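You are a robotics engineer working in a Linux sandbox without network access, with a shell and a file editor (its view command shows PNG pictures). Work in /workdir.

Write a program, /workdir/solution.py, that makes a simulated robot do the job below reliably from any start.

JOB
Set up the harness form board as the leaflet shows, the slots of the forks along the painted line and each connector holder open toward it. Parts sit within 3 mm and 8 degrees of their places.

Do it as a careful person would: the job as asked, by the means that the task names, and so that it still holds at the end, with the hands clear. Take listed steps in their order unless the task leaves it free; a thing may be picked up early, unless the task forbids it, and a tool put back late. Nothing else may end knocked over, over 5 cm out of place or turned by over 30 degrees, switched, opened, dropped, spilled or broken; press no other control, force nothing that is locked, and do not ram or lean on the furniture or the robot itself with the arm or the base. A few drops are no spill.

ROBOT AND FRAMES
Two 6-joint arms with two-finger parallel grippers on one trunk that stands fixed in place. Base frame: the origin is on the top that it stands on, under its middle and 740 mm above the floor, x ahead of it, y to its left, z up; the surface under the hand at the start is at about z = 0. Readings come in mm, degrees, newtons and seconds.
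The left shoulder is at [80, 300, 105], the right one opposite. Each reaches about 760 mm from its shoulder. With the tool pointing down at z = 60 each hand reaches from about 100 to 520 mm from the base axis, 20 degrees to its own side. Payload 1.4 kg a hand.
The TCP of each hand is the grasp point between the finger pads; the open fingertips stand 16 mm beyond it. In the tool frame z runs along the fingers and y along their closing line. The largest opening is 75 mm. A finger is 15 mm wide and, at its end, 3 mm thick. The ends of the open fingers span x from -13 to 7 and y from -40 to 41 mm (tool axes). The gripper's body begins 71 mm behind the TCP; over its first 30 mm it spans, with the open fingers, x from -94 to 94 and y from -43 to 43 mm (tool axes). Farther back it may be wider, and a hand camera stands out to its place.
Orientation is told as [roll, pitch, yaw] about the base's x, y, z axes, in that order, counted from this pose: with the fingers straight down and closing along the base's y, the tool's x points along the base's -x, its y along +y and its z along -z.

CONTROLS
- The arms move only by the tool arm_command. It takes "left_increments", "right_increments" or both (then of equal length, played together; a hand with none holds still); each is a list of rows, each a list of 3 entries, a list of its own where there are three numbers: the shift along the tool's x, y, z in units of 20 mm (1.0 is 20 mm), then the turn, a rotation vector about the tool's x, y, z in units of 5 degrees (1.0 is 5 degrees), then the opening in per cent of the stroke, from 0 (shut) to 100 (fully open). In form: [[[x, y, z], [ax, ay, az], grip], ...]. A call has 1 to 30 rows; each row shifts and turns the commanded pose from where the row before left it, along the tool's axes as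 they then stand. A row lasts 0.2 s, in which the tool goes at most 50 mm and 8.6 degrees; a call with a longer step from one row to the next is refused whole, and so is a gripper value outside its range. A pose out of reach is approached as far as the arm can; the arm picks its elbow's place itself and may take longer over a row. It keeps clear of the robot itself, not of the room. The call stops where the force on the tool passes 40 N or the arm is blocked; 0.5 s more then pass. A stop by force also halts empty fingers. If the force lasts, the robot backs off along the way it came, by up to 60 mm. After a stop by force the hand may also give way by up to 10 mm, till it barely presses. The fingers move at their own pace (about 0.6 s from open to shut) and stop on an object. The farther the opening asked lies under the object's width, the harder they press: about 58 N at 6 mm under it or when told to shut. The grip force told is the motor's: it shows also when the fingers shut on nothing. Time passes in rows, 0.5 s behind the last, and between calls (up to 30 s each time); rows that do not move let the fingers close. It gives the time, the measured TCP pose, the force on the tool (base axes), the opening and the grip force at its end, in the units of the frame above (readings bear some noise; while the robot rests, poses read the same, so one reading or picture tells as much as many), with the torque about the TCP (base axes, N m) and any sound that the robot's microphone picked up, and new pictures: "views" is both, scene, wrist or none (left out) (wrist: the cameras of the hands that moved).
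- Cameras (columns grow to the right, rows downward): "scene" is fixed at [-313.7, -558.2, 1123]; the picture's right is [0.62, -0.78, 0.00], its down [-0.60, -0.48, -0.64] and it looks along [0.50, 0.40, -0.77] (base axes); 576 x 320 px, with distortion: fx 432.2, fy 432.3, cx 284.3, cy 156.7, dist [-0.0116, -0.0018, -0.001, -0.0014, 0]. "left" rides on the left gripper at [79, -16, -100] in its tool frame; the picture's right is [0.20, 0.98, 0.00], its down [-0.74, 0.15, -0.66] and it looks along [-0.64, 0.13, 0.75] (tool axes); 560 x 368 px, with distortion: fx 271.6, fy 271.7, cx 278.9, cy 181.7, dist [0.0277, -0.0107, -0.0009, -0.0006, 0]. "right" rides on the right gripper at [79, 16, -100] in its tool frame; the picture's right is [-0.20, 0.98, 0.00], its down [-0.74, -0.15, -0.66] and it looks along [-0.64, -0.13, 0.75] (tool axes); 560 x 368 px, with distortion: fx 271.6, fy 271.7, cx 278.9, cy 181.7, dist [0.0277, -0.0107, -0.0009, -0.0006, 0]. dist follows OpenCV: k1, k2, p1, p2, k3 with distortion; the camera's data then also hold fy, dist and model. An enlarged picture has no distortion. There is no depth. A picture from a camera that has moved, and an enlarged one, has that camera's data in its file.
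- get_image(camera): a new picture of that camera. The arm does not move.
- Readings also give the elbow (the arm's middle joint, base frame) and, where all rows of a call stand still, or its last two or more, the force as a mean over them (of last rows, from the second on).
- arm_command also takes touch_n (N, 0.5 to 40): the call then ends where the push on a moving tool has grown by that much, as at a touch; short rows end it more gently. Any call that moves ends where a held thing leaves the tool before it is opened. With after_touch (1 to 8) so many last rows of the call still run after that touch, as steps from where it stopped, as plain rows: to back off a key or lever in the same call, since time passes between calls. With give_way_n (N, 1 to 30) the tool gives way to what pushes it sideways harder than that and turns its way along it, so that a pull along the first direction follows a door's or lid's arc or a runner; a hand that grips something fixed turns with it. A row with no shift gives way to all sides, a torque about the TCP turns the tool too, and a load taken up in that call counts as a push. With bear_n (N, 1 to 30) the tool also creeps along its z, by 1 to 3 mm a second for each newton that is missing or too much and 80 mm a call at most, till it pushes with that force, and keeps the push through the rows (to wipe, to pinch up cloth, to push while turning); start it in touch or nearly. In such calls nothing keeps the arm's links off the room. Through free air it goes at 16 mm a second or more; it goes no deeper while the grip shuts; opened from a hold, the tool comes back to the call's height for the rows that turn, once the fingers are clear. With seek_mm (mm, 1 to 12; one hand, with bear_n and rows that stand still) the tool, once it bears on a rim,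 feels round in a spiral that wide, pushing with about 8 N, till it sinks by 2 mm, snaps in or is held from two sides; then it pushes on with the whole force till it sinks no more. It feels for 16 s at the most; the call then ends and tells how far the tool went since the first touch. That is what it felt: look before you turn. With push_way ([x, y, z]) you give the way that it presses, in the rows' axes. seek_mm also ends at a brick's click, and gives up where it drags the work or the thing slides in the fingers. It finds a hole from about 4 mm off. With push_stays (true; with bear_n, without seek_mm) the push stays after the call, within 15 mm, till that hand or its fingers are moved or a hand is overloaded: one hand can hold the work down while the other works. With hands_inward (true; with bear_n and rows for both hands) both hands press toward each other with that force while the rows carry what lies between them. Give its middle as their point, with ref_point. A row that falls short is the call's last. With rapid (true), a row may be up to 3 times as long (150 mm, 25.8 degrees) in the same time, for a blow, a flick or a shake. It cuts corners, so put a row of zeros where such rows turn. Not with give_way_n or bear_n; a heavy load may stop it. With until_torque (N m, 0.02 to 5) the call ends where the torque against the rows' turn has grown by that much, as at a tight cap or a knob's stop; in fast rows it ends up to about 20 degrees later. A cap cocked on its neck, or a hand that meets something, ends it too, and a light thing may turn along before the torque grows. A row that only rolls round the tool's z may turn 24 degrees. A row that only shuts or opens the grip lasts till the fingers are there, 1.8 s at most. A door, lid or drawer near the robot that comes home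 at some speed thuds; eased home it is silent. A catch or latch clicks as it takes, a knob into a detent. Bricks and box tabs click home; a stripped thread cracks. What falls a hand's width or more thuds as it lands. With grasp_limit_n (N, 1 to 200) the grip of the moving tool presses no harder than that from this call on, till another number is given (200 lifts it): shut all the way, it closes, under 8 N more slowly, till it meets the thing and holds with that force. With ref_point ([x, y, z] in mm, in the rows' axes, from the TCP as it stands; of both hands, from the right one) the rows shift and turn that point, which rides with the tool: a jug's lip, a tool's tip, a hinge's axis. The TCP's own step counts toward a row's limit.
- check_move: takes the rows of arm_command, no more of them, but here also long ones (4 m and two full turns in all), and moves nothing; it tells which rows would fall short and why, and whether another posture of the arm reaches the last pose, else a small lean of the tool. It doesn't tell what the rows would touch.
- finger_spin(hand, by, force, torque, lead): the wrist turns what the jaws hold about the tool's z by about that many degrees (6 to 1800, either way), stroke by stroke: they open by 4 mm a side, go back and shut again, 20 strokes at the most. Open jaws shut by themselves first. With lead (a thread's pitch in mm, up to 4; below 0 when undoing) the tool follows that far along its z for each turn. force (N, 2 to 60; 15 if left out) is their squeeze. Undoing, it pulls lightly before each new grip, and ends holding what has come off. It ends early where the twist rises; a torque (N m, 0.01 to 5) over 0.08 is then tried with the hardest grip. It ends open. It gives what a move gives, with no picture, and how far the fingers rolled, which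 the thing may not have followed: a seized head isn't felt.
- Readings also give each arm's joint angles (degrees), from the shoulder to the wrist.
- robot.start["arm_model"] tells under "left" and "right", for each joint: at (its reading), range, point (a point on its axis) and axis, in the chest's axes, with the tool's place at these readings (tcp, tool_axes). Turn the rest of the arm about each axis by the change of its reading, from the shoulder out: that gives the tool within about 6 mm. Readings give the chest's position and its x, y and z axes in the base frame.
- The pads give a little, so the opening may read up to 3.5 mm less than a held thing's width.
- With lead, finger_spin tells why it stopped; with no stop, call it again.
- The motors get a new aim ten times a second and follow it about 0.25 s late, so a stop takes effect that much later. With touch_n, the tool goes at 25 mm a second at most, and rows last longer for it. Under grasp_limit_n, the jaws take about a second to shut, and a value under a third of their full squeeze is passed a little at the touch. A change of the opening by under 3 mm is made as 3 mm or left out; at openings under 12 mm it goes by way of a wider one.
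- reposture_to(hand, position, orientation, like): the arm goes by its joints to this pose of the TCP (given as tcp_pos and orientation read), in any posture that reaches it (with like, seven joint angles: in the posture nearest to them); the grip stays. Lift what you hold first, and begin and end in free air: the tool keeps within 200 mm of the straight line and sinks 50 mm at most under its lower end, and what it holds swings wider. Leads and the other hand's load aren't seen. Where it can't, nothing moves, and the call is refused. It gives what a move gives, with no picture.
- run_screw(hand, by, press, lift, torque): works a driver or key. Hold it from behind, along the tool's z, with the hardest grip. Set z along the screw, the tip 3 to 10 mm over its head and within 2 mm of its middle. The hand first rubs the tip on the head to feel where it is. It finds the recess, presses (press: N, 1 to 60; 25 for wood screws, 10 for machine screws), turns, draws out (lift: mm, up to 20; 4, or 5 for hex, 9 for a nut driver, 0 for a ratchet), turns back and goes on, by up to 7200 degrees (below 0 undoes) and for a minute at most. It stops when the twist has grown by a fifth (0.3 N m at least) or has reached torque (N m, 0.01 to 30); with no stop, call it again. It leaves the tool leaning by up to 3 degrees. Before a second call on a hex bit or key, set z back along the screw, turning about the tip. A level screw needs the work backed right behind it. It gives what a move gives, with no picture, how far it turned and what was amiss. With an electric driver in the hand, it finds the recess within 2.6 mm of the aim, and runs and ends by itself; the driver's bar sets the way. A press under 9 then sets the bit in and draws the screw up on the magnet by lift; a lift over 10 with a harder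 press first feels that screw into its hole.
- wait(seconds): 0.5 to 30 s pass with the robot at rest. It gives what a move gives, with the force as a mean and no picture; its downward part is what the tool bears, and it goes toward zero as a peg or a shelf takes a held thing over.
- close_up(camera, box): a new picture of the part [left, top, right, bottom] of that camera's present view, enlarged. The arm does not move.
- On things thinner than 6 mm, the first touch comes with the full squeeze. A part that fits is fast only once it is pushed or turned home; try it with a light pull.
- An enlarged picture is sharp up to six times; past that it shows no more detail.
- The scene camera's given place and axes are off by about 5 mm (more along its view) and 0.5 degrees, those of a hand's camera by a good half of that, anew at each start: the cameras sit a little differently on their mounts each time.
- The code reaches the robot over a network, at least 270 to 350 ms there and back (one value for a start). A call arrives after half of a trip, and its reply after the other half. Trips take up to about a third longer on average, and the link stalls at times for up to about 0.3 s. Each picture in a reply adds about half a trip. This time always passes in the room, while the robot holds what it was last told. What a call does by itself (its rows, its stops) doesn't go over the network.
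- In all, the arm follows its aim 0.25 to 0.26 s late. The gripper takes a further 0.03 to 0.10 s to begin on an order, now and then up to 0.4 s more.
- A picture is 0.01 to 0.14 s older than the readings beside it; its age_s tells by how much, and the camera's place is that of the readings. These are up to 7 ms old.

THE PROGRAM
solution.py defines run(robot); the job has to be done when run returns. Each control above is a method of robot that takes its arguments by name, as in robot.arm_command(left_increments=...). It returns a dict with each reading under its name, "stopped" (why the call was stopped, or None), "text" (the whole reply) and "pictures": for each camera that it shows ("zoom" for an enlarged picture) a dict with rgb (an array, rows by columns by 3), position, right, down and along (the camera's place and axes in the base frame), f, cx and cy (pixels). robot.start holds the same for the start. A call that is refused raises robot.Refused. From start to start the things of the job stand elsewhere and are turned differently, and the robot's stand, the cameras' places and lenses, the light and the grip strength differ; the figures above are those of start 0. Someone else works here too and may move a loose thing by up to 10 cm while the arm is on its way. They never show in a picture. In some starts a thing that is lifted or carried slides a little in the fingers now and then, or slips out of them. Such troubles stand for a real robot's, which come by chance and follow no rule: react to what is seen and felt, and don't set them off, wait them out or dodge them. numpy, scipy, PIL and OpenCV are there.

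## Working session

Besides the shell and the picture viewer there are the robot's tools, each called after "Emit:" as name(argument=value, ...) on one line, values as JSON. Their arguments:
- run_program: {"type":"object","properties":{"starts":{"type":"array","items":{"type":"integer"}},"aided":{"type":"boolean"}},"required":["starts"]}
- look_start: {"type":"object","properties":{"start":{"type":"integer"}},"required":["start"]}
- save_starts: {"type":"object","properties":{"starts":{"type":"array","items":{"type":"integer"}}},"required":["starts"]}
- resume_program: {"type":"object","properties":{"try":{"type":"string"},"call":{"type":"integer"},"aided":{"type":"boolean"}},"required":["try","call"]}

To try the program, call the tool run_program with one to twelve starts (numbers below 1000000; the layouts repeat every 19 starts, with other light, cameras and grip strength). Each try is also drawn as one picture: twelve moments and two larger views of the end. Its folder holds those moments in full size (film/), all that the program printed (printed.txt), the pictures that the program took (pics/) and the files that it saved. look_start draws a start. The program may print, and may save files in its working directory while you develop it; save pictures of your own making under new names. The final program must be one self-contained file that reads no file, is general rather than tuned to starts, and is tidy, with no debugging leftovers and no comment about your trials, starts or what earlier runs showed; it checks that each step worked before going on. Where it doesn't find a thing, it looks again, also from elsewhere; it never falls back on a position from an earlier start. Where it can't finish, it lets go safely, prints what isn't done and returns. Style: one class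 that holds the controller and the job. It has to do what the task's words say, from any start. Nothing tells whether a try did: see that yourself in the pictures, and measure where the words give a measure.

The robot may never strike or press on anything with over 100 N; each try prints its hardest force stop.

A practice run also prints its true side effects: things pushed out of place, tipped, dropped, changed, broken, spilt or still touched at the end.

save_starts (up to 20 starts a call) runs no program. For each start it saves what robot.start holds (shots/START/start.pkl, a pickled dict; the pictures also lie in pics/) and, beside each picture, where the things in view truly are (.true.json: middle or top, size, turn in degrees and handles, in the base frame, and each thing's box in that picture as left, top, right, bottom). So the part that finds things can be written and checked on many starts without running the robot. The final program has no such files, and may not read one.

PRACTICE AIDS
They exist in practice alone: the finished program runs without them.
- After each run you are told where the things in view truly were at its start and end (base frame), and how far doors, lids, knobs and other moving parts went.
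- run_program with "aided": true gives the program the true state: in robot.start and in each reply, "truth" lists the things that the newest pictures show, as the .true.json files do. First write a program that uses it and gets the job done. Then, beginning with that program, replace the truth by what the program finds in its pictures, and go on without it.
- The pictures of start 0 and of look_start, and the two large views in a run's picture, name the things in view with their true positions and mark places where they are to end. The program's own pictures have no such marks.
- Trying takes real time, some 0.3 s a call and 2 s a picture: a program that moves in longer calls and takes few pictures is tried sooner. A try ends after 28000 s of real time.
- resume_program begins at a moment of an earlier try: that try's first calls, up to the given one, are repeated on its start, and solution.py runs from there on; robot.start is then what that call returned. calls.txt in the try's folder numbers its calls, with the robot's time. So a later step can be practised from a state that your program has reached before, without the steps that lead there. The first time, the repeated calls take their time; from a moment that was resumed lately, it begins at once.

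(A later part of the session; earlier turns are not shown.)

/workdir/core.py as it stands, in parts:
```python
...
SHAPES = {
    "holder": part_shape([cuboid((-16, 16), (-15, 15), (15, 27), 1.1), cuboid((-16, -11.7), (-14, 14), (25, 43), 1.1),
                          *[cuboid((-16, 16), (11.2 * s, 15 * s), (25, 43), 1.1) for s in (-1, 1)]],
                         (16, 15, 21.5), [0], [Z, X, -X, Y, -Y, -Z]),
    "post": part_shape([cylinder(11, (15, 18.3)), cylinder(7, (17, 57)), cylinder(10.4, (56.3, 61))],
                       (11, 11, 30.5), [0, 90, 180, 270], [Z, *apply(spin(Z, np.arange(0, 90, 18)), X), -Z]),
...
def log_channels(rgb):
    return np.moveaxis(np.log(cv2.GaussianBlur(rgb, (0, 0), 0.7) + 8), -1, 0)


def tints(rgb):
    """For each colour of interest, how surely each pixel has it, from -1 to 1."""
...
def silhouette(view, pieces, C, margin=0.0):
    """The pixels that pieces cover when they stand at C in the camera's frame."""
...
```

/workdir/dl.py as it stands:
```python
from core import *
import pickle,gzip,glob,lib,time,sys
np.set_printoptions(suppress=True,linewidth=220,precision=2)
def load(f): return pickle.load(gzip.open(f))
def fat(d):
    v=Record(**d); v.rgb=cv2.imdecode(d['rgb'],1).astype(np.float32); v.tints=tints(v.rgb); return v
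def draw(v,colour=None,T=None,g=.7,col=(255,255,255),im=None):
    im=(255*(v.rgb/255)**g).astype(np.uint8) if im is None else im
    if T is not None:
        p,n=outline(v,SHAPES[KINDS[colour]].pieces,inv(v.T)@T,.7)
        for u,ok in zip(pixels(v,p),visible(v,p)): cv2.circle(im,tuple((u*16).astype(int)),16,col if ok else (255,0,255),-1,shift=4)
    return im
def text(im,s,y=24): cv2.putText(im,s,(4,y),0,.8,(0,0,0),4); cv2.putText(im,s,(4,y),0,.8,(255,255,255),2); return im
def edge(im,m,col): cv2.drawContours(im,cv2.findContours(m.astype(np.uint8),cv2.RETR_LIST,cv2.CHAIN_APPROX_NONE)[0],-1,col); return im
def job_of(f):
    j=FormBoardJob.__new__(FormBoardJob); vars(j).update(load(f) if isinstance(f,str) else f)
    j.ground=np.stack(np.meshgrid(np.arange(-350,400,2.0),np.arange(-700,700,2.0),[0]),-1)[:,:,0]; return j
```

```bash
cd /workdir && cat dev.py 2>/dev/null || ls src; cat rep.py seg.py
```

```text
10_head.py
20_geom.py
30_vision.py
40_parts.py
45_grips.py
50_job.py
60_work.py
80_run.py
# rep.py <runglob>: one compact event line per run
import sys,glob,re
for d in sorted(glob.glob('runs/'+sys.argv[1])):
    o=[]
    for l in open(d+'/printed.txt'):
        m=re.match(r'\[(\d+) (\d+)s\] (\w+) (.*)',l)
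        if not m:
            if l.strip(): o.append('«'+l.strip()[:150]+'»')
            continue
        n,t,k,r=m.groups()
        if k=='NEXT': o.append(f'\n {n}:{r.split()[0][:3]}'+('-NONE' if 'None' in r else '' if 'up [' not in r else '_')+(f'({r.split()[1]})' if float(r.split()[1][:-1])>6 else '')) if len(sys.argv)>2 else o.append(f'| {n}:{r.split()[0][:3]}'+('-NONE' if 'None' in r else '' if 'up [' not in r else '_')+(f'({r.split()[1]})' if float(r.split()[1][:-1])>6 else ''))
        elif k=='TAKE' and '[]' in r: o.append(f'MISS{n}')
        elif k=='INSERT': o.append('in' if r.startswith('True') else f'NOTIN{n}')
        elif k=='LOWER': o.append('bed' if r.startswith('True') else f'NOBED{n}')
        elif k in('LAY_DOWN','NUDGE'): o.append(f'{k}{n}')
        elif k=='LOSE': o.append(f'lose-{r[:3]}{n}')
        elif k=='INSPECT' and r[0]=='[': o.append('i')
        elif k in('ID','HELD') and float(re.search(r'doubt ([\d.]+)',r)[1])>=.8: o.append(f'{k.lower()}?{r[:3]}{n}')
        elif k=='NOWAY': o.append('noway')
        elif k=='CHECK': o.append('chk')
        elif k=='REPLY' and not re.search('as much as was asked',r): o.append(f'R{n}')
    s=[];
    for x in o:
        if s and s[-1][0]==x: s[-1][1]+=1
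        else: s.append([x,1])
    print(d[5:],' '.join(x+(f'*{c}' if c>1 else '') for x,c in s)[:3000])
# seg.py run from to [exclude-regex]
import sys,re,glob
ex=sys.argv[4] if len(sys.argv)>4 else 'SIGHT|FURN'
for l in open(glob.glob('runs/'+sys.argv[1])[0]+'/printed.txt'):
    m=re.match(r'\[(\d+) \d+s\] (.*)',l)
    if m and int(sys.argv[2])<=int(m[1])<=int(sys.argv[3]) and not re.search(ex,l):
        print(m[1],re.sub(r'(\d)\.(?=[ \]])',r'\1',re.sub(r' +',' ',m[2])).replace('[ ','[').replace(' ]',']').replace('-0 ','0 ').replace('-0]','0]')[:210])
```

```bash
cd /workdir && cat devwrap.py; cat t8.py; cat t11.py; cat hs.py; ls runs | tail -30; df -h . | tail -1
```

```text
# ---- DEV WRAPPER (not in the final file)
import pickle as _pk, time as _tm, traceback as _tb, os as _os, gzip as _gz
np.set_printoptions(suppress=True, linewidth=220, precision=2)
LIMIT=700
class Spy:
    def __init__(s, robot):
        s._r=robot; s.start=robot.start; s.Refused=robot.Refused; s.truth={}; s.n=0; s.t=robot.start.get('time',0); s.pics=0; s.last=robot.start; s.real=0; s.hard=[]; s.all=[]
        s.keep(robot.start)
    def keep(s,r):
        if r.get('truth') is not None:
            s.now=r['truth']
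            for t in r['truth']:
                s.all=[u for u in s.all if not(u['name']==t['name'] and norm(np.subtract(u['centre'],t['centre']))<15)]+[t]
    def __getattr__(s,name):
        def f(**k):
            if s.n>LIMIT: raise KeyboardInterrupt
            t0=_tm.time(); r=getattr(s._r,name)(**k); s.real+=_tm.time()-t0; s.n+=1; s.t=r.get('time',s.t); s.pics+=len(r.get('pictures',{})); s.keep(r)
            if 'left_tcp_pos' in r: s.last=r
            if name=='check_move':
                if 'short' in r['text']: log('CHECK',r['text'][:400].replace('\n',' | '))
            elif name not in('close_up','get_image'):
                ex=[l for l in r['text'].split('\n') if not l.startswith(('time','left_','right_','chest','head pan','stops so far','hardest press','left joints allow','right joints allow'))]
                if ex or r['stopped']: log('REPLY',ex)
                s.hard=[l for l in r['text'].split('\n') if l.startswith(('hardest','stops so'))]
            return r
        return f
def log(*a): print(f'[{SPY.n} {SPY.t:.0f}s]',*a,flush=True)
NAMES={'blue':'routing fork','yellow':'corner post','red':'red connector holder','green':'green connector holder','black':'black connector holder'}
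def true_base():
    best=None
    for t in SPY.all:
        if t['name']=='peg block':
            s=np.sign(apply(pose((*JOB.base[:2],0),JOB.base[2]*Z),t['centre'])[1])
            b=twist(pose((20,295*s,11))@inv(pose(t['centre'],(t['yaw']+90)*Z)))[[0,1,5]]; e=norm((b-JOB.base)*(1,1,3))
            if best is None or e<best[0]: best=e,b
    bl=[t for t in SPY.all if t['name']=='peg block'][:2]
    if len(bl)==2 and bl[0]['yaw']==bl[1]['yaw'] and abs(norm(np.subtract(bl[0]['centre'],bl[1]['centre']))-590)<2:
        d=np.subtract(bl[0]['centre'],bl[1]['centre']); d*=np.sign(d[1])
        return twist(pose((20,0,11))@inv(pose(np.mean([t['centre'] for t in bl],0),np.degrees(np.arctan2(-d[0],d[1]))*Z)))[[0,1,5]]
    return best[1] if best and best[0]<25 else JOB.base
def truth_of(colour,place):
    b=true_base(); B=pose((*b[:2],0),b[2]*Z)
    c=[dict(t,w=apply(B,t['centre']),wyaw=t['yaw']+b[2]) for t in SPY.all[::-1] if t['name']==NAMES.get(colour,colour)]
    return min(c,key=lambda t:norm(t['w']-place)) if c else None
def describe(colour,T):
    sh=SHAPES[KINDS[colour]]; m=apply(T,sh.middle); t=truth_of(colour,m); tilt=angle_between(T[:3,2],Z); yaw=np.degrees(np.arctan2(T[1,0],T[0,0]))
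    s=f'{colour} at {m.round(1)} tilt {tilt:.1f} yaw {yaw:.1f}'+(f' up {T[2,:3].round(2)}' if tilt>10 else '')
    if t is not None:
        p=360/len(sh.turns); s+=f" | err {(m-t['w']).round(1)} dtilt {tilt-t['tilt']:.1f}"+(f" dyaw {(yaw-t['wyaw']+p/2)%p-p/2:.1f}" if t['tilt']<10 else '')
    return s
def slim(v):
    return dict(rgb=cv2.imencode('.png',v.rgb.clip(0,255).astype(np.uint8))[1],T=v.T,f=v.f,centre=v.centre,size=v.size,q=v.q,**{k:getattr(v,k) for k in('depth','clutter','gripper','ground') if hasattr(v,k)})
def dump(name,o):
    with _gz.open(f'{name}_{SPY.n:04d}.pkz','wb',compresslevel=1) as f: _pk.dump(o,f)
_identify=identify
def identify(view,part,place,supports):
    t0=_tm.time(); f=_identify(view,part,place,supports); colour=part.colour
    log('ID',describe(colour,f.T),f'doubt {f.doubt:.2f} lead {f.lead:.2f}',np.array(getattr(f,'terms',0)),f'dist {norm(place-view.T[:3,3]):.0f} {_tm.time()-t0:.1f}s')
    dump('id',dict(view=slim(view),colour=colour,place=place,supports=supports,T=f.T,doubt=f.doubt,truth=truth_of(colour,place),T0=part.T,lead0=part.lead))
    return f
_held=held_pose
def held_pose(view,part,tool):
    t0=_tm.time(); f=_held(view,part,tool); colour,in_hand=part.colour,part.in_hand
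    log('HELD',colour,'change',twist(inv(tool@in_hand)@f.T).round(1),f'doubt {f.doubt:.2f} lead {f.lead:.2f}',np.array(getattr(f,'terms',0)),f'{_tm.time()-t0:.1f}s',describe(colour,f.T))
    dump('held',dict(view=slim(view),colour=colour,tool=tool,in_hand=in_hand,T=f.T,doubt=f.doubt,truth=truth_of(colour,apply(f.T,part.shape.middle)),T0=part.T,lead0=part.lead))
    return f
def spy_on(name,before=None,after=None):
    if not hasattr(FormBoardJob,name): return
    f=getattr(FormBoardJob,name)
    def g(self,*a,**k):
        m=before(self,*a,**k) if before else None
        r=f(self,*a,**k)
        if after: after(self,r,m,*a,**k)
        return r
    setattr(FormBoardJob,name,g)
spy_on('sight_board',lambda s,arm,v,*a:(len(arm.sightings),s.tool(arm,v.q)),lambda s,r,m,arm,v,*a:len(arm.sightings)>m[0] and log('SIGHT',arm.name,len(arm.sightings),'q',v.q.round(),'before',twist(arm.sightings[-1].inverse@m[1]).round(1),'after',twist(arm.sightings[-1].inverse@s.tool(arm,v.q)).round(1)))
def _furn(s,r,m):
    o=[]
    for b in s.blocks:
        t=truth_of('peg block',b.T[:3,3]); o.append((twist(b.T)[[0,1,5]].round(),t and np.r_[t['w'][:2],(t['wyaw']+180)%180-90].round()))
    t=truth_of('form board leaflet',X); e=s.leaflet.T@inv(spin(Y,28)@pose((40,0,150)))@pose(96.5*X)
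    log('FURN',*[x for p in o for x in p],'leaflet',twist(e)[[0,1,5]].round(),t and np.r_[t['w'][:2],t['wyaw']+90].round())
spy_on('place_furniture',None,_furn)
spy_on('lose',lambda s,p:log('LOSE',p.colour,s.middle(p).round()))
spy_on('register',lambda s,arm,v,c,p,w,e:log('BLOB',arm.name,c,p.round(),w))
spy_on('look_at',lambda s,p,l,*a:log('INSPECT',p.round(),len(l)))
spy_on('take_in',None,lambda s,r,m,arm,v,*a:dump('raw',slim(v)))
spy_on('find_way',None,lambda s,r,m,arm,g:r is None and log('NOWAY',arm.name,arm.q.round(),g.round(),s.clearance(arm,np.array([arm.q,g]))))
def gname(G): return f"lean {np.degrees(np.arctan2(G[2,0],-G[2,2])):.0f} close {np.degrees(np.arctan2(-G[0,1],G[1,1])):.0f} tip {apply(G,16*Z).round()}"
QUIET=[]
spy_on('next_move',lambda s,*a:(QUIET.append(1),_tm.time())[1],lambda s,r,m,c,*a:(QUIET.clear(),log('NEXT',c,f'{_tm.time()-m:.1f}s',r and (describe(r[0].colour,r[0].T),r[1][:2,3]))))
for _n in('insert','lower','lay_down','release','take','inspect'): spy_on(_n,None,lambda s,r,m,*a,_n=_n:log(_n.upper(),r,[x.name for x in s.arms if x.held]))
spy_on('plan',lambda s,*a:_tm.time(),lambda s,r,m,p,*a:QUIET or log('PLAN',p.colour,f'{_tm.time()-m:.1f}s',r and f'{r.cost:.0f}',r and [f"{n} {gname(G)} -> {S[:3,3].round()} {'up' if S[2,2]>.9 else 'bed'}" for n,G,S in getattr(r,'legs',[(r.arm.name,r.grip,r.spot)])]))
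spy_on('glide',None,lambda s,r,m,arm,T,*a,**k:log('glide',r,'miss',(s.place_of(arm)[:3,3]-T[:3,3]).round(1),twist(s.place_of(arm)@inv(T))[3:].round(1),'F',arm.force,'op',arm.opening,k or ''))
spy_on('set_fingers',None,lambda s,r,m,arm,o,*a,**k:log('FINGERS',o,'->',arm.opening,SPY.last[arm.name+'_gripper_force'],'F',arm.force))
spy_on('press',lambda s,arm,*a,**k:s.place_of(arm),lambda s,r,m,arm,*a,**k:log('PRESS',a,k,f'-> {r:.1f} moved',twist(s.place_of(arm))[:3]-m[:3,3],twist(s.place_of(arm)@inv(m))[3:].round(1),'F',arm.force))
def _tb_on(name):
    f=getattr(FormBoardJob,name)
    def g(self,*a,**k):
        try: return f(self,*a,**k)
        except Exception as e:
            if not isinstance(e,RuntimeError): print('TRACE',_tb.format_exc()[-1200:].replace('\n',' | '))
            raise
    setattr(FormBoardJob,name,g)
for _n in('work_on','loosen','set_up_board'): _tb_on(_n)
spy_on('loosen',lambda s,*a,**k:(log('NUDGE',a,k),dump('state',state(s))))
def state(s):
    d={k:v for k,v in vars(s).items() if k not in('robot','ground')}
    d['arms']=[Record(**dict(vars(a),held=None)) for a in s.arms]
    d['parts']=[Record(**dict(vars(p),seen=None)) for p in s.parts]
    return d
def main(job): job.run()
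def run(robot):
    global SPY,JOB
    SPY=Spy(robot); t0=_tm.time()
    try:
        JOB=FormBoardJob(SPY); main(JOB)
    except BaseException: print(_tb.format_exc()[-900:])
    dump('state',state(JOB))
    print('\n'*3000); print(f'calls {SPY.n} pics {SPY.pics} sim {SPY.t:.0f}s real {_tm.time()-t0:.0f}s (robot {SPY.real:.0f}s)',*SPY.hard,*globals().get('NOTE',[]))
# t8.py <runglob> held|id : refit dumps, compare with truth
from dl import *
from multiprocessing import Pool
cv2.setNumThreads(1)
def err(d,T):
    t=d['truth']; sh=SHAPES[KINDS[d['colour']]]
    if t is None: return np.zeros(5)
    p=360/len(sh.turns); yaw=np.degrees(np.arctan2(T[1,0],T[0,0])); m=apply(T,sh.middle)
    return np.r_[m-t['w']+.5*Z,angle_between(T[:3,2],Z)-t['tilt'],((yaw-t['wyaw']+p/2)%p-p/2)*(t['tilt']<30)*(not(d['colour']=='yellow' and 33<t['w'][2]<50))]
def one(f):
    d=load(f); v=fat(d['view']); sh=SHAPES[KINDS[d['colour']]]
    if '015_' in f and 'tool' in d:
        w={'holder':30 if abs(d['in_hand'][1,1])>.7 else 32,'fork':26 if abs(d['in_hand'][1,1])>.7 else 16,'post':20.8 if apply(inv(d['in_hand']),5*Z)[2]>50 else 14}[KINDS[d['colour']]]
        v.depth=np.where(v.gripper>0,np.minimum(gripper_depth(v,inv(d['tool'])@v.T,w-1)[1],v.ground),v.depth)
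    part=Record(colour=d['colour'],shape=sh,T=d['T0'],lead=d['lead0'],in_hand=d.get('in_hand')); t0=time.time()
    r=held_pose(v,part,d['tool']) if 'tool' in d else identify(v,part,d['place'],d['supports'])
    return f,d['colour'],d['doubt'],err(d,d['T']),r,err(d,r.T),time.time()-t0
if __name__=='__main__':
    R=Pool(2).map(one,[f for f in sorted(glob.glob(f'runs/{sys.argv[1]}/{sys.argv[2]}_*')) if len(sys.argv)<4 or abs(load(f)['in_hand'][1,3])<1e-6]); ims=[]
    for f,c,d0,e0,r,e,t in R:
        if r.doubt>.65 or norm(e[:3])>(4 if sys.argv[2]=='held' else 7) or abs(e[3])>4 or abs(e[4])>8:
            print(f[10:-4],c,f'{d0:.2f}->{r.doubt:.2f} lead {r.lead:.2f}',np.array(r.terms),e.round(1)); ims.append(text(draw(fat(load(f)['view']),c,r.T),f[14:-4]))
    for k,dk in((3,lambda x:x[2]),(5,lambda x:x[4].doubt)): print(len(R),'fail',sum(dk(x)>.8 for x in R),'unclear',sum(dk(x)>.45 for x in R),'p50/p90',*np.percentile([abs(x[k]) for x in R],[50,90],axis=0))
    print('time',np.mean([x[-1] for x in R]))
    if ims: lib.sheet(ims[:20],5,f=.5)
from dl import *
j=job_of(sys.argv[1])
def gname(G): return f"lean {np.degrees(np.arctan2(G[2,0],-G[2,2])):.0f} close {np.degrees(np.arctan2(-G[0,1],G[1,1])):.0f} tip {apply(G,16*Z).round()}"
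for p in j.parts: p.shape=SHAPES[KINDS[p.colour]]
for p in j.parts:
    if not j.is_home(p):
        t=time.time(); r=j.plan(p,j.open_goals(p.colour)[0],[])
        print(p.colour,f'{time.time()-t:.1f}s',r and (round(r.cost),[f"{n} {gname(G)} -> {S[:3,3].round()} {'up' if S[2,2]>.9 else 'bed'}" for n,G,S in r.legs]))
from dl import *
ims=[]
for a in sys.argv[1:]:
    r,ns=a.split(':')
    for n in ns.split(','):
        f=[x for x in glob.glob(f'runs/{r}/*_{int(n):04d}.pkz') if 'raw' not in x and 'state' not in x][0]
        d=load(f); v=fat(d['view']); ims.append(text(draw(v,d['colour'],d['T']),f"{r.split('start')[-1]}:{n} {d['doubt']:.2f}"))
lib.sheet(ims,4 if len(ims)>6 else 3,f=.62)
002_start1
003_start17
004_start0
006_start0
007_start23
008_start13
008_start9
009_start13
010_start12
010_start14
010_start17
010_start3
011_start17
012_start17
014_start0
015_start0
015_start4
016_start4
017_start0
018_start14
018_start2
018_start4
019_start100
019_start101
019_start102
019_start112
019_start96
019_start98
020_start0
/dev/vda        252G  3.7G   78G   5% /
```

```bash
cd /workdir && python rep.py '01[89]*' | cut -c1-900; cat dl.py; cat t12.py
```

```text
018_start14 noway i*3 | 65:bla held?bla87 in | 97:gre_ in | 122:gre in | 148:red_ in | 176:yel in | 202:yel in | 228:yel in | 253:blu in | 279:blu in | 304:blu in | 337:blu_ bed | 362:blu_ in i*3 «calls 418 pics 139 sim 654s real 526s (robot 436s)»
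018_start2 id?gre25 i*4 chk i | 75:bla in | 101:gre_ bed | 124:gre_ in | 151:red R161 MISS164 | 164:red in | 190:red in | 215:yel(6.3s) in | 240:yel in | 269:yel_ bed | 293:yel_ in | 319:blu in | 348:blu in | 375:blu in | 407:blu in i*4 «calls 462 pics 148 sim 726s real 571s (robot 469s)»
018_start4 noway i*6 | 78:bla in | 107:gre_ in | 133:gre in | 158:red_ in | 189:red in | 215:yel in | 243:yel in | 272:yel(6.3s) lose-yel277 i | 281:yel in | 306:blu(7.1s) in | 334:blu(6.1s) in | 360:blu in | 386:blu_ bed | 411:blu_ held?blu434 in i*4 «calls 472 pics 150 sim 736s real 605s (robot 499s)»
019_start100 i*2 | 73:bla in | 100:gre in | 126:red in | 153:yel in | 180:yel in | 213:yel-NONE NUDGE213 i | 217:yel_ bed | 240:yel_ in | 265:blu in | 291:blu in | 316:blu in | 342:blu in i*3 «calls 388 pics 132 sim 588s real 457s (robot 383s)»
019_start101 i*6 | 76:bla_ in | 101:gre in | 126:red | 132:red-NONE NUDGE132 i | 136:red_ NOTIN161 in | 179:yel in | 207:yel in | 234:yel in | 263:blu chk*2 in | 292:blu(6.5s) in | 320:blu_(8.1s) bed | 345:blu_ chk noway*6 bed | 372:blu_ R395 R397 NOTIN400 in | 415:blu in | 442:blu_ bed | 465:blu_ held?blu487 in i*2 «calls 512 pics 160 sim 778s real 621s (robot 508s)»
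019_start102 i*3 | 73:bla held?bla88 in | 98:gre in | 123:red in | 149:yel(6.3s) in | 176:yel in | 203:yel_ bed | 226:yel_ id?gre232 in | 256:blu in | 285:blu in | 310:blu in | 342:blu_ bed | 367:blu_ held?blu389 in i*4 «calls 422 pics 138 sim 652s real 523s (robot 427s)»
019_start112 i*7 | 78:bla_ bed i | 109:bla_ in | 134:bla in | 159:gre_ bed | 182:gre_ held?gre204 in | 209:red in | 237:yel in | 263:yel in | 290:yel_ in | 320:blu in | 346:blu in | 373:blu in | 403:blu in i*3 «calls 449 pics 147 sim 704s real 552s (robot 464s)»
019_start96 i*2 | 72:bla in | 97:gre in | 129:red in | 157:yel in | 189:yel R211 in | 218:yel in | 247:blu in | 272:blu in | 301:blu in | 328:blu_ chk in | 356:blu in i*3 «calls 402 pics 133 sim 610s real 487s (robot 406s)»
019_start98 i*2 id?blu61 i*2 | 77:bla in | 105:bla-NONE NUDGE105 i id?bla109 i | 113:bla in | 140:gre in | 170:red in | 196:red in | 221:yel in | 247:yel in | 273:yel-NONE NUDGE273 i | 277:yel-NONE NUDGE277 i | 288:yel_ NOTIN314 NOBED320 LAY_DOWN323 | 325:yel_ bed | 350:yel_ in | 377:blu in | 404:blu in | 429:blu in | 455:blu_ bed | 479:blu_ held?blu499 in i id?blu507 lose-blu507 i*2 id?yel522 lose-yel522 i id?blu527 i id?blu532 i chk id?blu537 i id?blu541 lose-blu541 i id?yel545 lose-yel545 id?yel546 id?blu547 i id?yel551 lose-yel551 i*4 id?blu566 i id?blu570 i id?blu574 i*4 id?yel590 lose-yel590 id?yel591 i*3 id?yel603 lose-yel603 i id?blu608 i*2 id?yel618 lose-yel618 id?yel620 i id?yel624 i id?yel628 lose-yel628 i*3 id?yel640 lose-yel640 | 640:blu-NONE NUDGE640 i*7 id?blu670 i id?blu677 i*4 «al) for goal in q[order[:8]])» «File "solution.py", line 1314, in <genexpr>» «return any(self.
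from core import *
import pickle,gzip,glob,lib,time,sys
np.set_printoptions(suppress=True,linewidth=220,precision=2)
def load(f): return pickle.load(gzip.open(f))
def fat(d):
    v=Record(**d); v.rgb=cv2.imdecode(d['rgb'],1).astype(np.float32); v.tints=tints(v.rgb); return v
def draw(v,colour=None,T=None,g=.7,col=(255,255,255),im=None):
    im=(255*(v.rgb/255)**g).astype(np.uint8) if im is None else im
    if T is not None:
        p,n=outline(v,SHAPES[KINDS[colour]].pieces,inv(v.T)@T,.7)
        for u,ok in zip(pixels(v,p),visible(v,p)): cv2.circle(im,tuple((u*16).astype(int)),16,col if ok else (255,0,255),-1,shift=4)
    return im
def text(im,s,y=24): cv2.putText(im,s,(4,y),0,.8,(0,0,0),4); cv2.putText(im,s,(4,y),0,.8,(255,255,255),2); return im
def edge(im,m,col): cv2.drawContours(im,cv2.findContours(m.astype(np.uint8),cv2.RETR_LIST,cv2.CHAIN_APPROX_NONE)[0],-1,col); return im
def job_of(f):
    j=FormBoardJob.__new__(FormBoardJob); vars(j).update(load(f) if isinstance(f,str) else f)
    j.ground=np.stack(np.meshgrid(np.arange(-350,400,2.0),np.arange(-700,700,2.0),[0]),-1)[:,:,0]; return j
from dl import *
ims=[]
for f in sys.argv[1:]:
    d=load(glob.glob('runs/'+f+'*')[0]); v=fat(d.get('view',d))
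    im=draw(v,d.get('colour'),d['T'] if 'view' in d else None)
    dm=cv2.applyColorMap(np.clip(v.depth/2,0,255).astype(np.uint8),cv2.COLORMAP_JET)
    ims.append(np.hstack([im,dm]))
cv2.imwrite('tmp/m.png',np.vstack(ims)[...,::-1])
```

```bash
cd /workdir && cat > t13.py <<'E'
from dl import *
# colour stats inside / around black holder fits
I=[];O=[]
for f in sorted(glob.glob('runs/01[89]*/id_*')):
    d=load(f)
    if d['colour']!='black' : continue
    v=fat(d['view']); sh=SHAPES['holder']; C=inv(v.T)@d['T']
    ins=cv2.erode(silhouette(v,sh.pieces,C),np.ones((7,7)))>v.gripper; ar=(silhouette(v,sh.pieces,C,14)>silhouette(v,sh.pieces,C,3))&(v.clutter==0)
    r,g,b=log_channels(v.rgb); t=v.tints['black']
    bad=ins&(t<0)
    print(f[9:-4],f"{d['doubt']:.2f} miss {bad.sum()/ins.sum():.2f} false {(t[ar]>0).mean():.2f}",'bad r',np.percentile(r[bad],[10,50,90]) if bad.any() else '', 'r-b',np.percentile((r-b)[bad],[10,50,90]) if bad.any() else '','around r',np.percentile(r[ar],[1,5,20]))
E
python t13.py
```

```text
start14/id_0052 0.21 miss 0.03 false 0.00 bad r [2.98 3.23 4.73] r-b [0.5  0.57 0.71] around r [3.78 4.41 4.61]
start14/id_0071 0.15 miss 0.02 false 0.00 bad r [2.73 3.05 3.95] r-b [-0.11 -0.02  0.53] around r [4.39 4.47 4.68]
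start14/id_0075 0.26 miss 0.16 false 0.00 bad r [2.95 3.79 3.86] r-b [-0.01  0.53  0.57] around r [4.04 4.23 4.52]
start14/id_0097 0.21 miss 0.01 false 0.02 bad r [2.24 2.41 2.61] r-b [-0.1  -0.06  0.  ] around r [3.87 4.53 4.71]
start14/id_0414 0.60 miss 0.03 false 0.02 bad r [4.32 4.7  4.77] r-b [0.14 0.17 0.18] around r [3.41 3.53 4.66]
start2/id_0075 0.17 miss 0.00 false 0.00 bad r [2.77 3.79 3.92] r-b [-0.06  0.51  0.58] around r [4.42 4.5  4.62]
start2/id_0079 0.07 miss 0.00 false 0.00 bad r [2.28 2.31 2.33] r-b [-0.09 -0.08 -0.05] around r [4.51 4.6  4.71]
start2/id_0101 0.21 miss 0.00 false 0.02 bad r [2.25 2.32 2.43] r-b [-0.05 -0.02 -0.02] around r [3.58 4.66 4.8 ]
start2/id_0439 0.54 miss 0.17 false 0.01 bad r [3.9  4.46 4.65] r-b [-0.45  0.08  0.2 ] around r [3.48 3.55 4.33]
start4/id_0026 0.17 miss 0.07 false 0.00 bad r [3.12 4.23 4.45] r-b [0.1  0.12 0.57] around r [4.23 4.38 4.6 ]
start4/id_0084 0.07 miss 0.01 false 0.00 bad r [4.2  4.22 4.23] r-b [0.06 0.07 0.46] around r [4.31 4.51 4.72]
start4/id_0107 0.26 miss 0.00 false 0.02 bad r  r-b  around r [3.8  4.69 4.78]
start4/id_0452 0.44 miss 0.00 false 0.03 bad r [2.21 2.34 2.48] r-b [-0.09 -0.07 -0.04] around r [3.46 4.46 4.66]
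start100/id_0043 0.32 miss 0.00 false 0.00 bad r [3.87 4.13 4.34] r-b [0.51 0.53 0.55] around r [4.63 4.69 4.76]
start100/id_0078 0.40 miss 0.05 false 0.00 bad r [3.77 3.86 3.91] r-b [0.51 0.53 0.57] around r [4.36 4.61 4.75]
start100/id_0100 0.31 miss 0.01 false 0.02 bad r [2.25 2.39 2.84] r-b [-0.09 -0.05 -0.  ] around r [3.71 4.56 4.69]
start100/id_0386 0.30 miss 0.08 false 0.02 bad r [2.79 4.28 4.31] r-b [-0.01  0.21  0.24] around r [3.81 4.79 4.88]
start101/id_0041 0.68 miss 0.04 false 0.02 bad r [3.43 3.71 3.84] r-b [0.53 0.62 0.78] around r [3.42 3.59 3.99]
start101/id_0080 0.34 miss 0.00 false 0.00 bad r [2.34 2.36 2.36] r-b [-0.03 -0.02 -0.02] around r [3.04 3.76 4.  ]
start101/id_0101 0.20 miss 0.03 false 0.01 bad r [4.42 4.72 4.79] r-b [0.15 0.15 0.16] around r [3.8  4.64 4.77]
start101/id_0510 0.42 miss 0.02 false 0.02 bad r [4.26 4.69 4.77] r-b [0.14 0.15 0.16] around r [3.71 4.66 4.78]
start102/id_0054 0.17 miss 0.34 false 0.00 bad r [3.5  4.23 4.37] r-b [0.05 0.52 0.59] around r [4.21 4.42 4.71]
start102/id_0077 0.17 miss 0.01 false 0.00 bad r [4.21 4.25 4.29] r-b [0.05 0.07 0.42] around r [4.5  4.61 4.79]
start102/id_0098 0.28 miss 0.00 false 0.02 bad r [4.21 4.21 4.25] r-b [0.07 0.16 0.2 ] around r [3.63 4.68 4.77]
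start102/id_0406 0.36 miss 0.00 false 0.03 bad r  r-b  around r [3.43 4.43 4.63]
start112/id_0040 0.15 miss 0.00 false 0.00 bad r [3.15 3.31 4.23] r-b [-0.07  0.39  0.57] around r [3.45 3.96 4.3 ]
start112/id_0084 0.33 miss 0.03 false 0.00 bad r [3.57 3.82 4.  ] r-b [0.5  0.51 0.53] around r [3.84 3.94 4.38]
start112/id_0105 0.49 miss 0.01 false 0.02 bad r [3.19 4.26 4.35] r-b [-0.08  0.04  0.16] around r [3.57 4.39 4.73]
start112/id_0109 0.12 miss 0.01 false 0.00 bad r [3.13 4.23 4.31] r-b [-0.07  0.05  0.08] around r [4.36 4.51 4.8 ]
start112/id_0113 0.46 miss 0.01 false 0.04 bad r [2.98 3.25 4.22] r-b [-0.1  -0.05  0.18] around r [3.32 4.36 4.62]
start112/id_0134 0.24 miss 0.07 false 0.02 bad r [2.75 4.72 4.88] r-b [-0.09  0.17  0.18] around r [3.81 4.58 4.85]
start112/id_0138 0.32 miss 0.01 false 0.04 bad r [2.87 2.98 3.09] r-b [-0.1  -0.06 -0.02] around r [3.57 4.63 4.8 ]
start112/id_0159 0.27 miss 0.03 false 0.02 bad r [2.9 3.  4.2] r-b [-0.1  -0.07  0.06] around r [3.7  4.74 4.86]
start112/id_0442 0.27 miss 0.15 false 0.02 bad r [2.67 4.22 4.32] r-b [-0.12  0.15  0.19] around r [3.71 4.75 4.84]
start96/id_0038 0.19 miss 0.05 false 0.00 bad r [3.27 3.35 3.89] r-b [0.5  0.56 0.63] around r [4.28 4.41 4.64]
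start96/id_0076 0.31 miss 0.01 false 0.00 bad r [2.21 2.96 4.06] r-b [-0.12  0.    0.53] around r [4.7  4.77 4.86]
start96/id_0097 0.36 miss 0.01 false 0.02 bad r [2.24 2.48 2.72] r-b [-0.13 -0.06  0.01] around r [3.59 4.55 4.67]
start96/id_0385 0.46 miss 0.07 false 0.02 bad r [4.21 4.25 4.31] r-b [0.04 0.06 0.08] around r [3.66 3.92 4.19]
start98/id_0055 0.75 miss 0.24 false 0.00 bad r [3.53 3.62 3.69] r-b [0.53 0.63 0.73] around r [4.29 4.38 4.48]
start98/id_0109 1.01 miss 0.44 false 0.00 bad r [3.31 3.4  3.48] r-b [0.53 0.61 0.74] around r [4.12 4.29 4.55]
start98/id_0113 0.19 miss 0.58 false 0.00 bad r [3.64 4.05 4.3 ] r-b [0.07 0.53 0.67] around r [4.33 4.41 4.51]
start98/id_0117 0.29 miss 0.02 false 0.00 bad r [3.89 4.21 4.24] r-b [0.38 0.5  0.54] around r [4.38 4.41 4.48]
start98/id_0140 0.35 miss 0.01 false 0.02 bad r [2.4  2.72 4.22] r-b [-0.1  -0.    0.16] around r [3.63 4.65 4.76]
start98/id_0518 0.19 miss 0.00 false 0.02 bad r [2.97 2.99 2.99] r-b [0.   0.02 0.02] around r [3.59 4.04 4.7 ]
```

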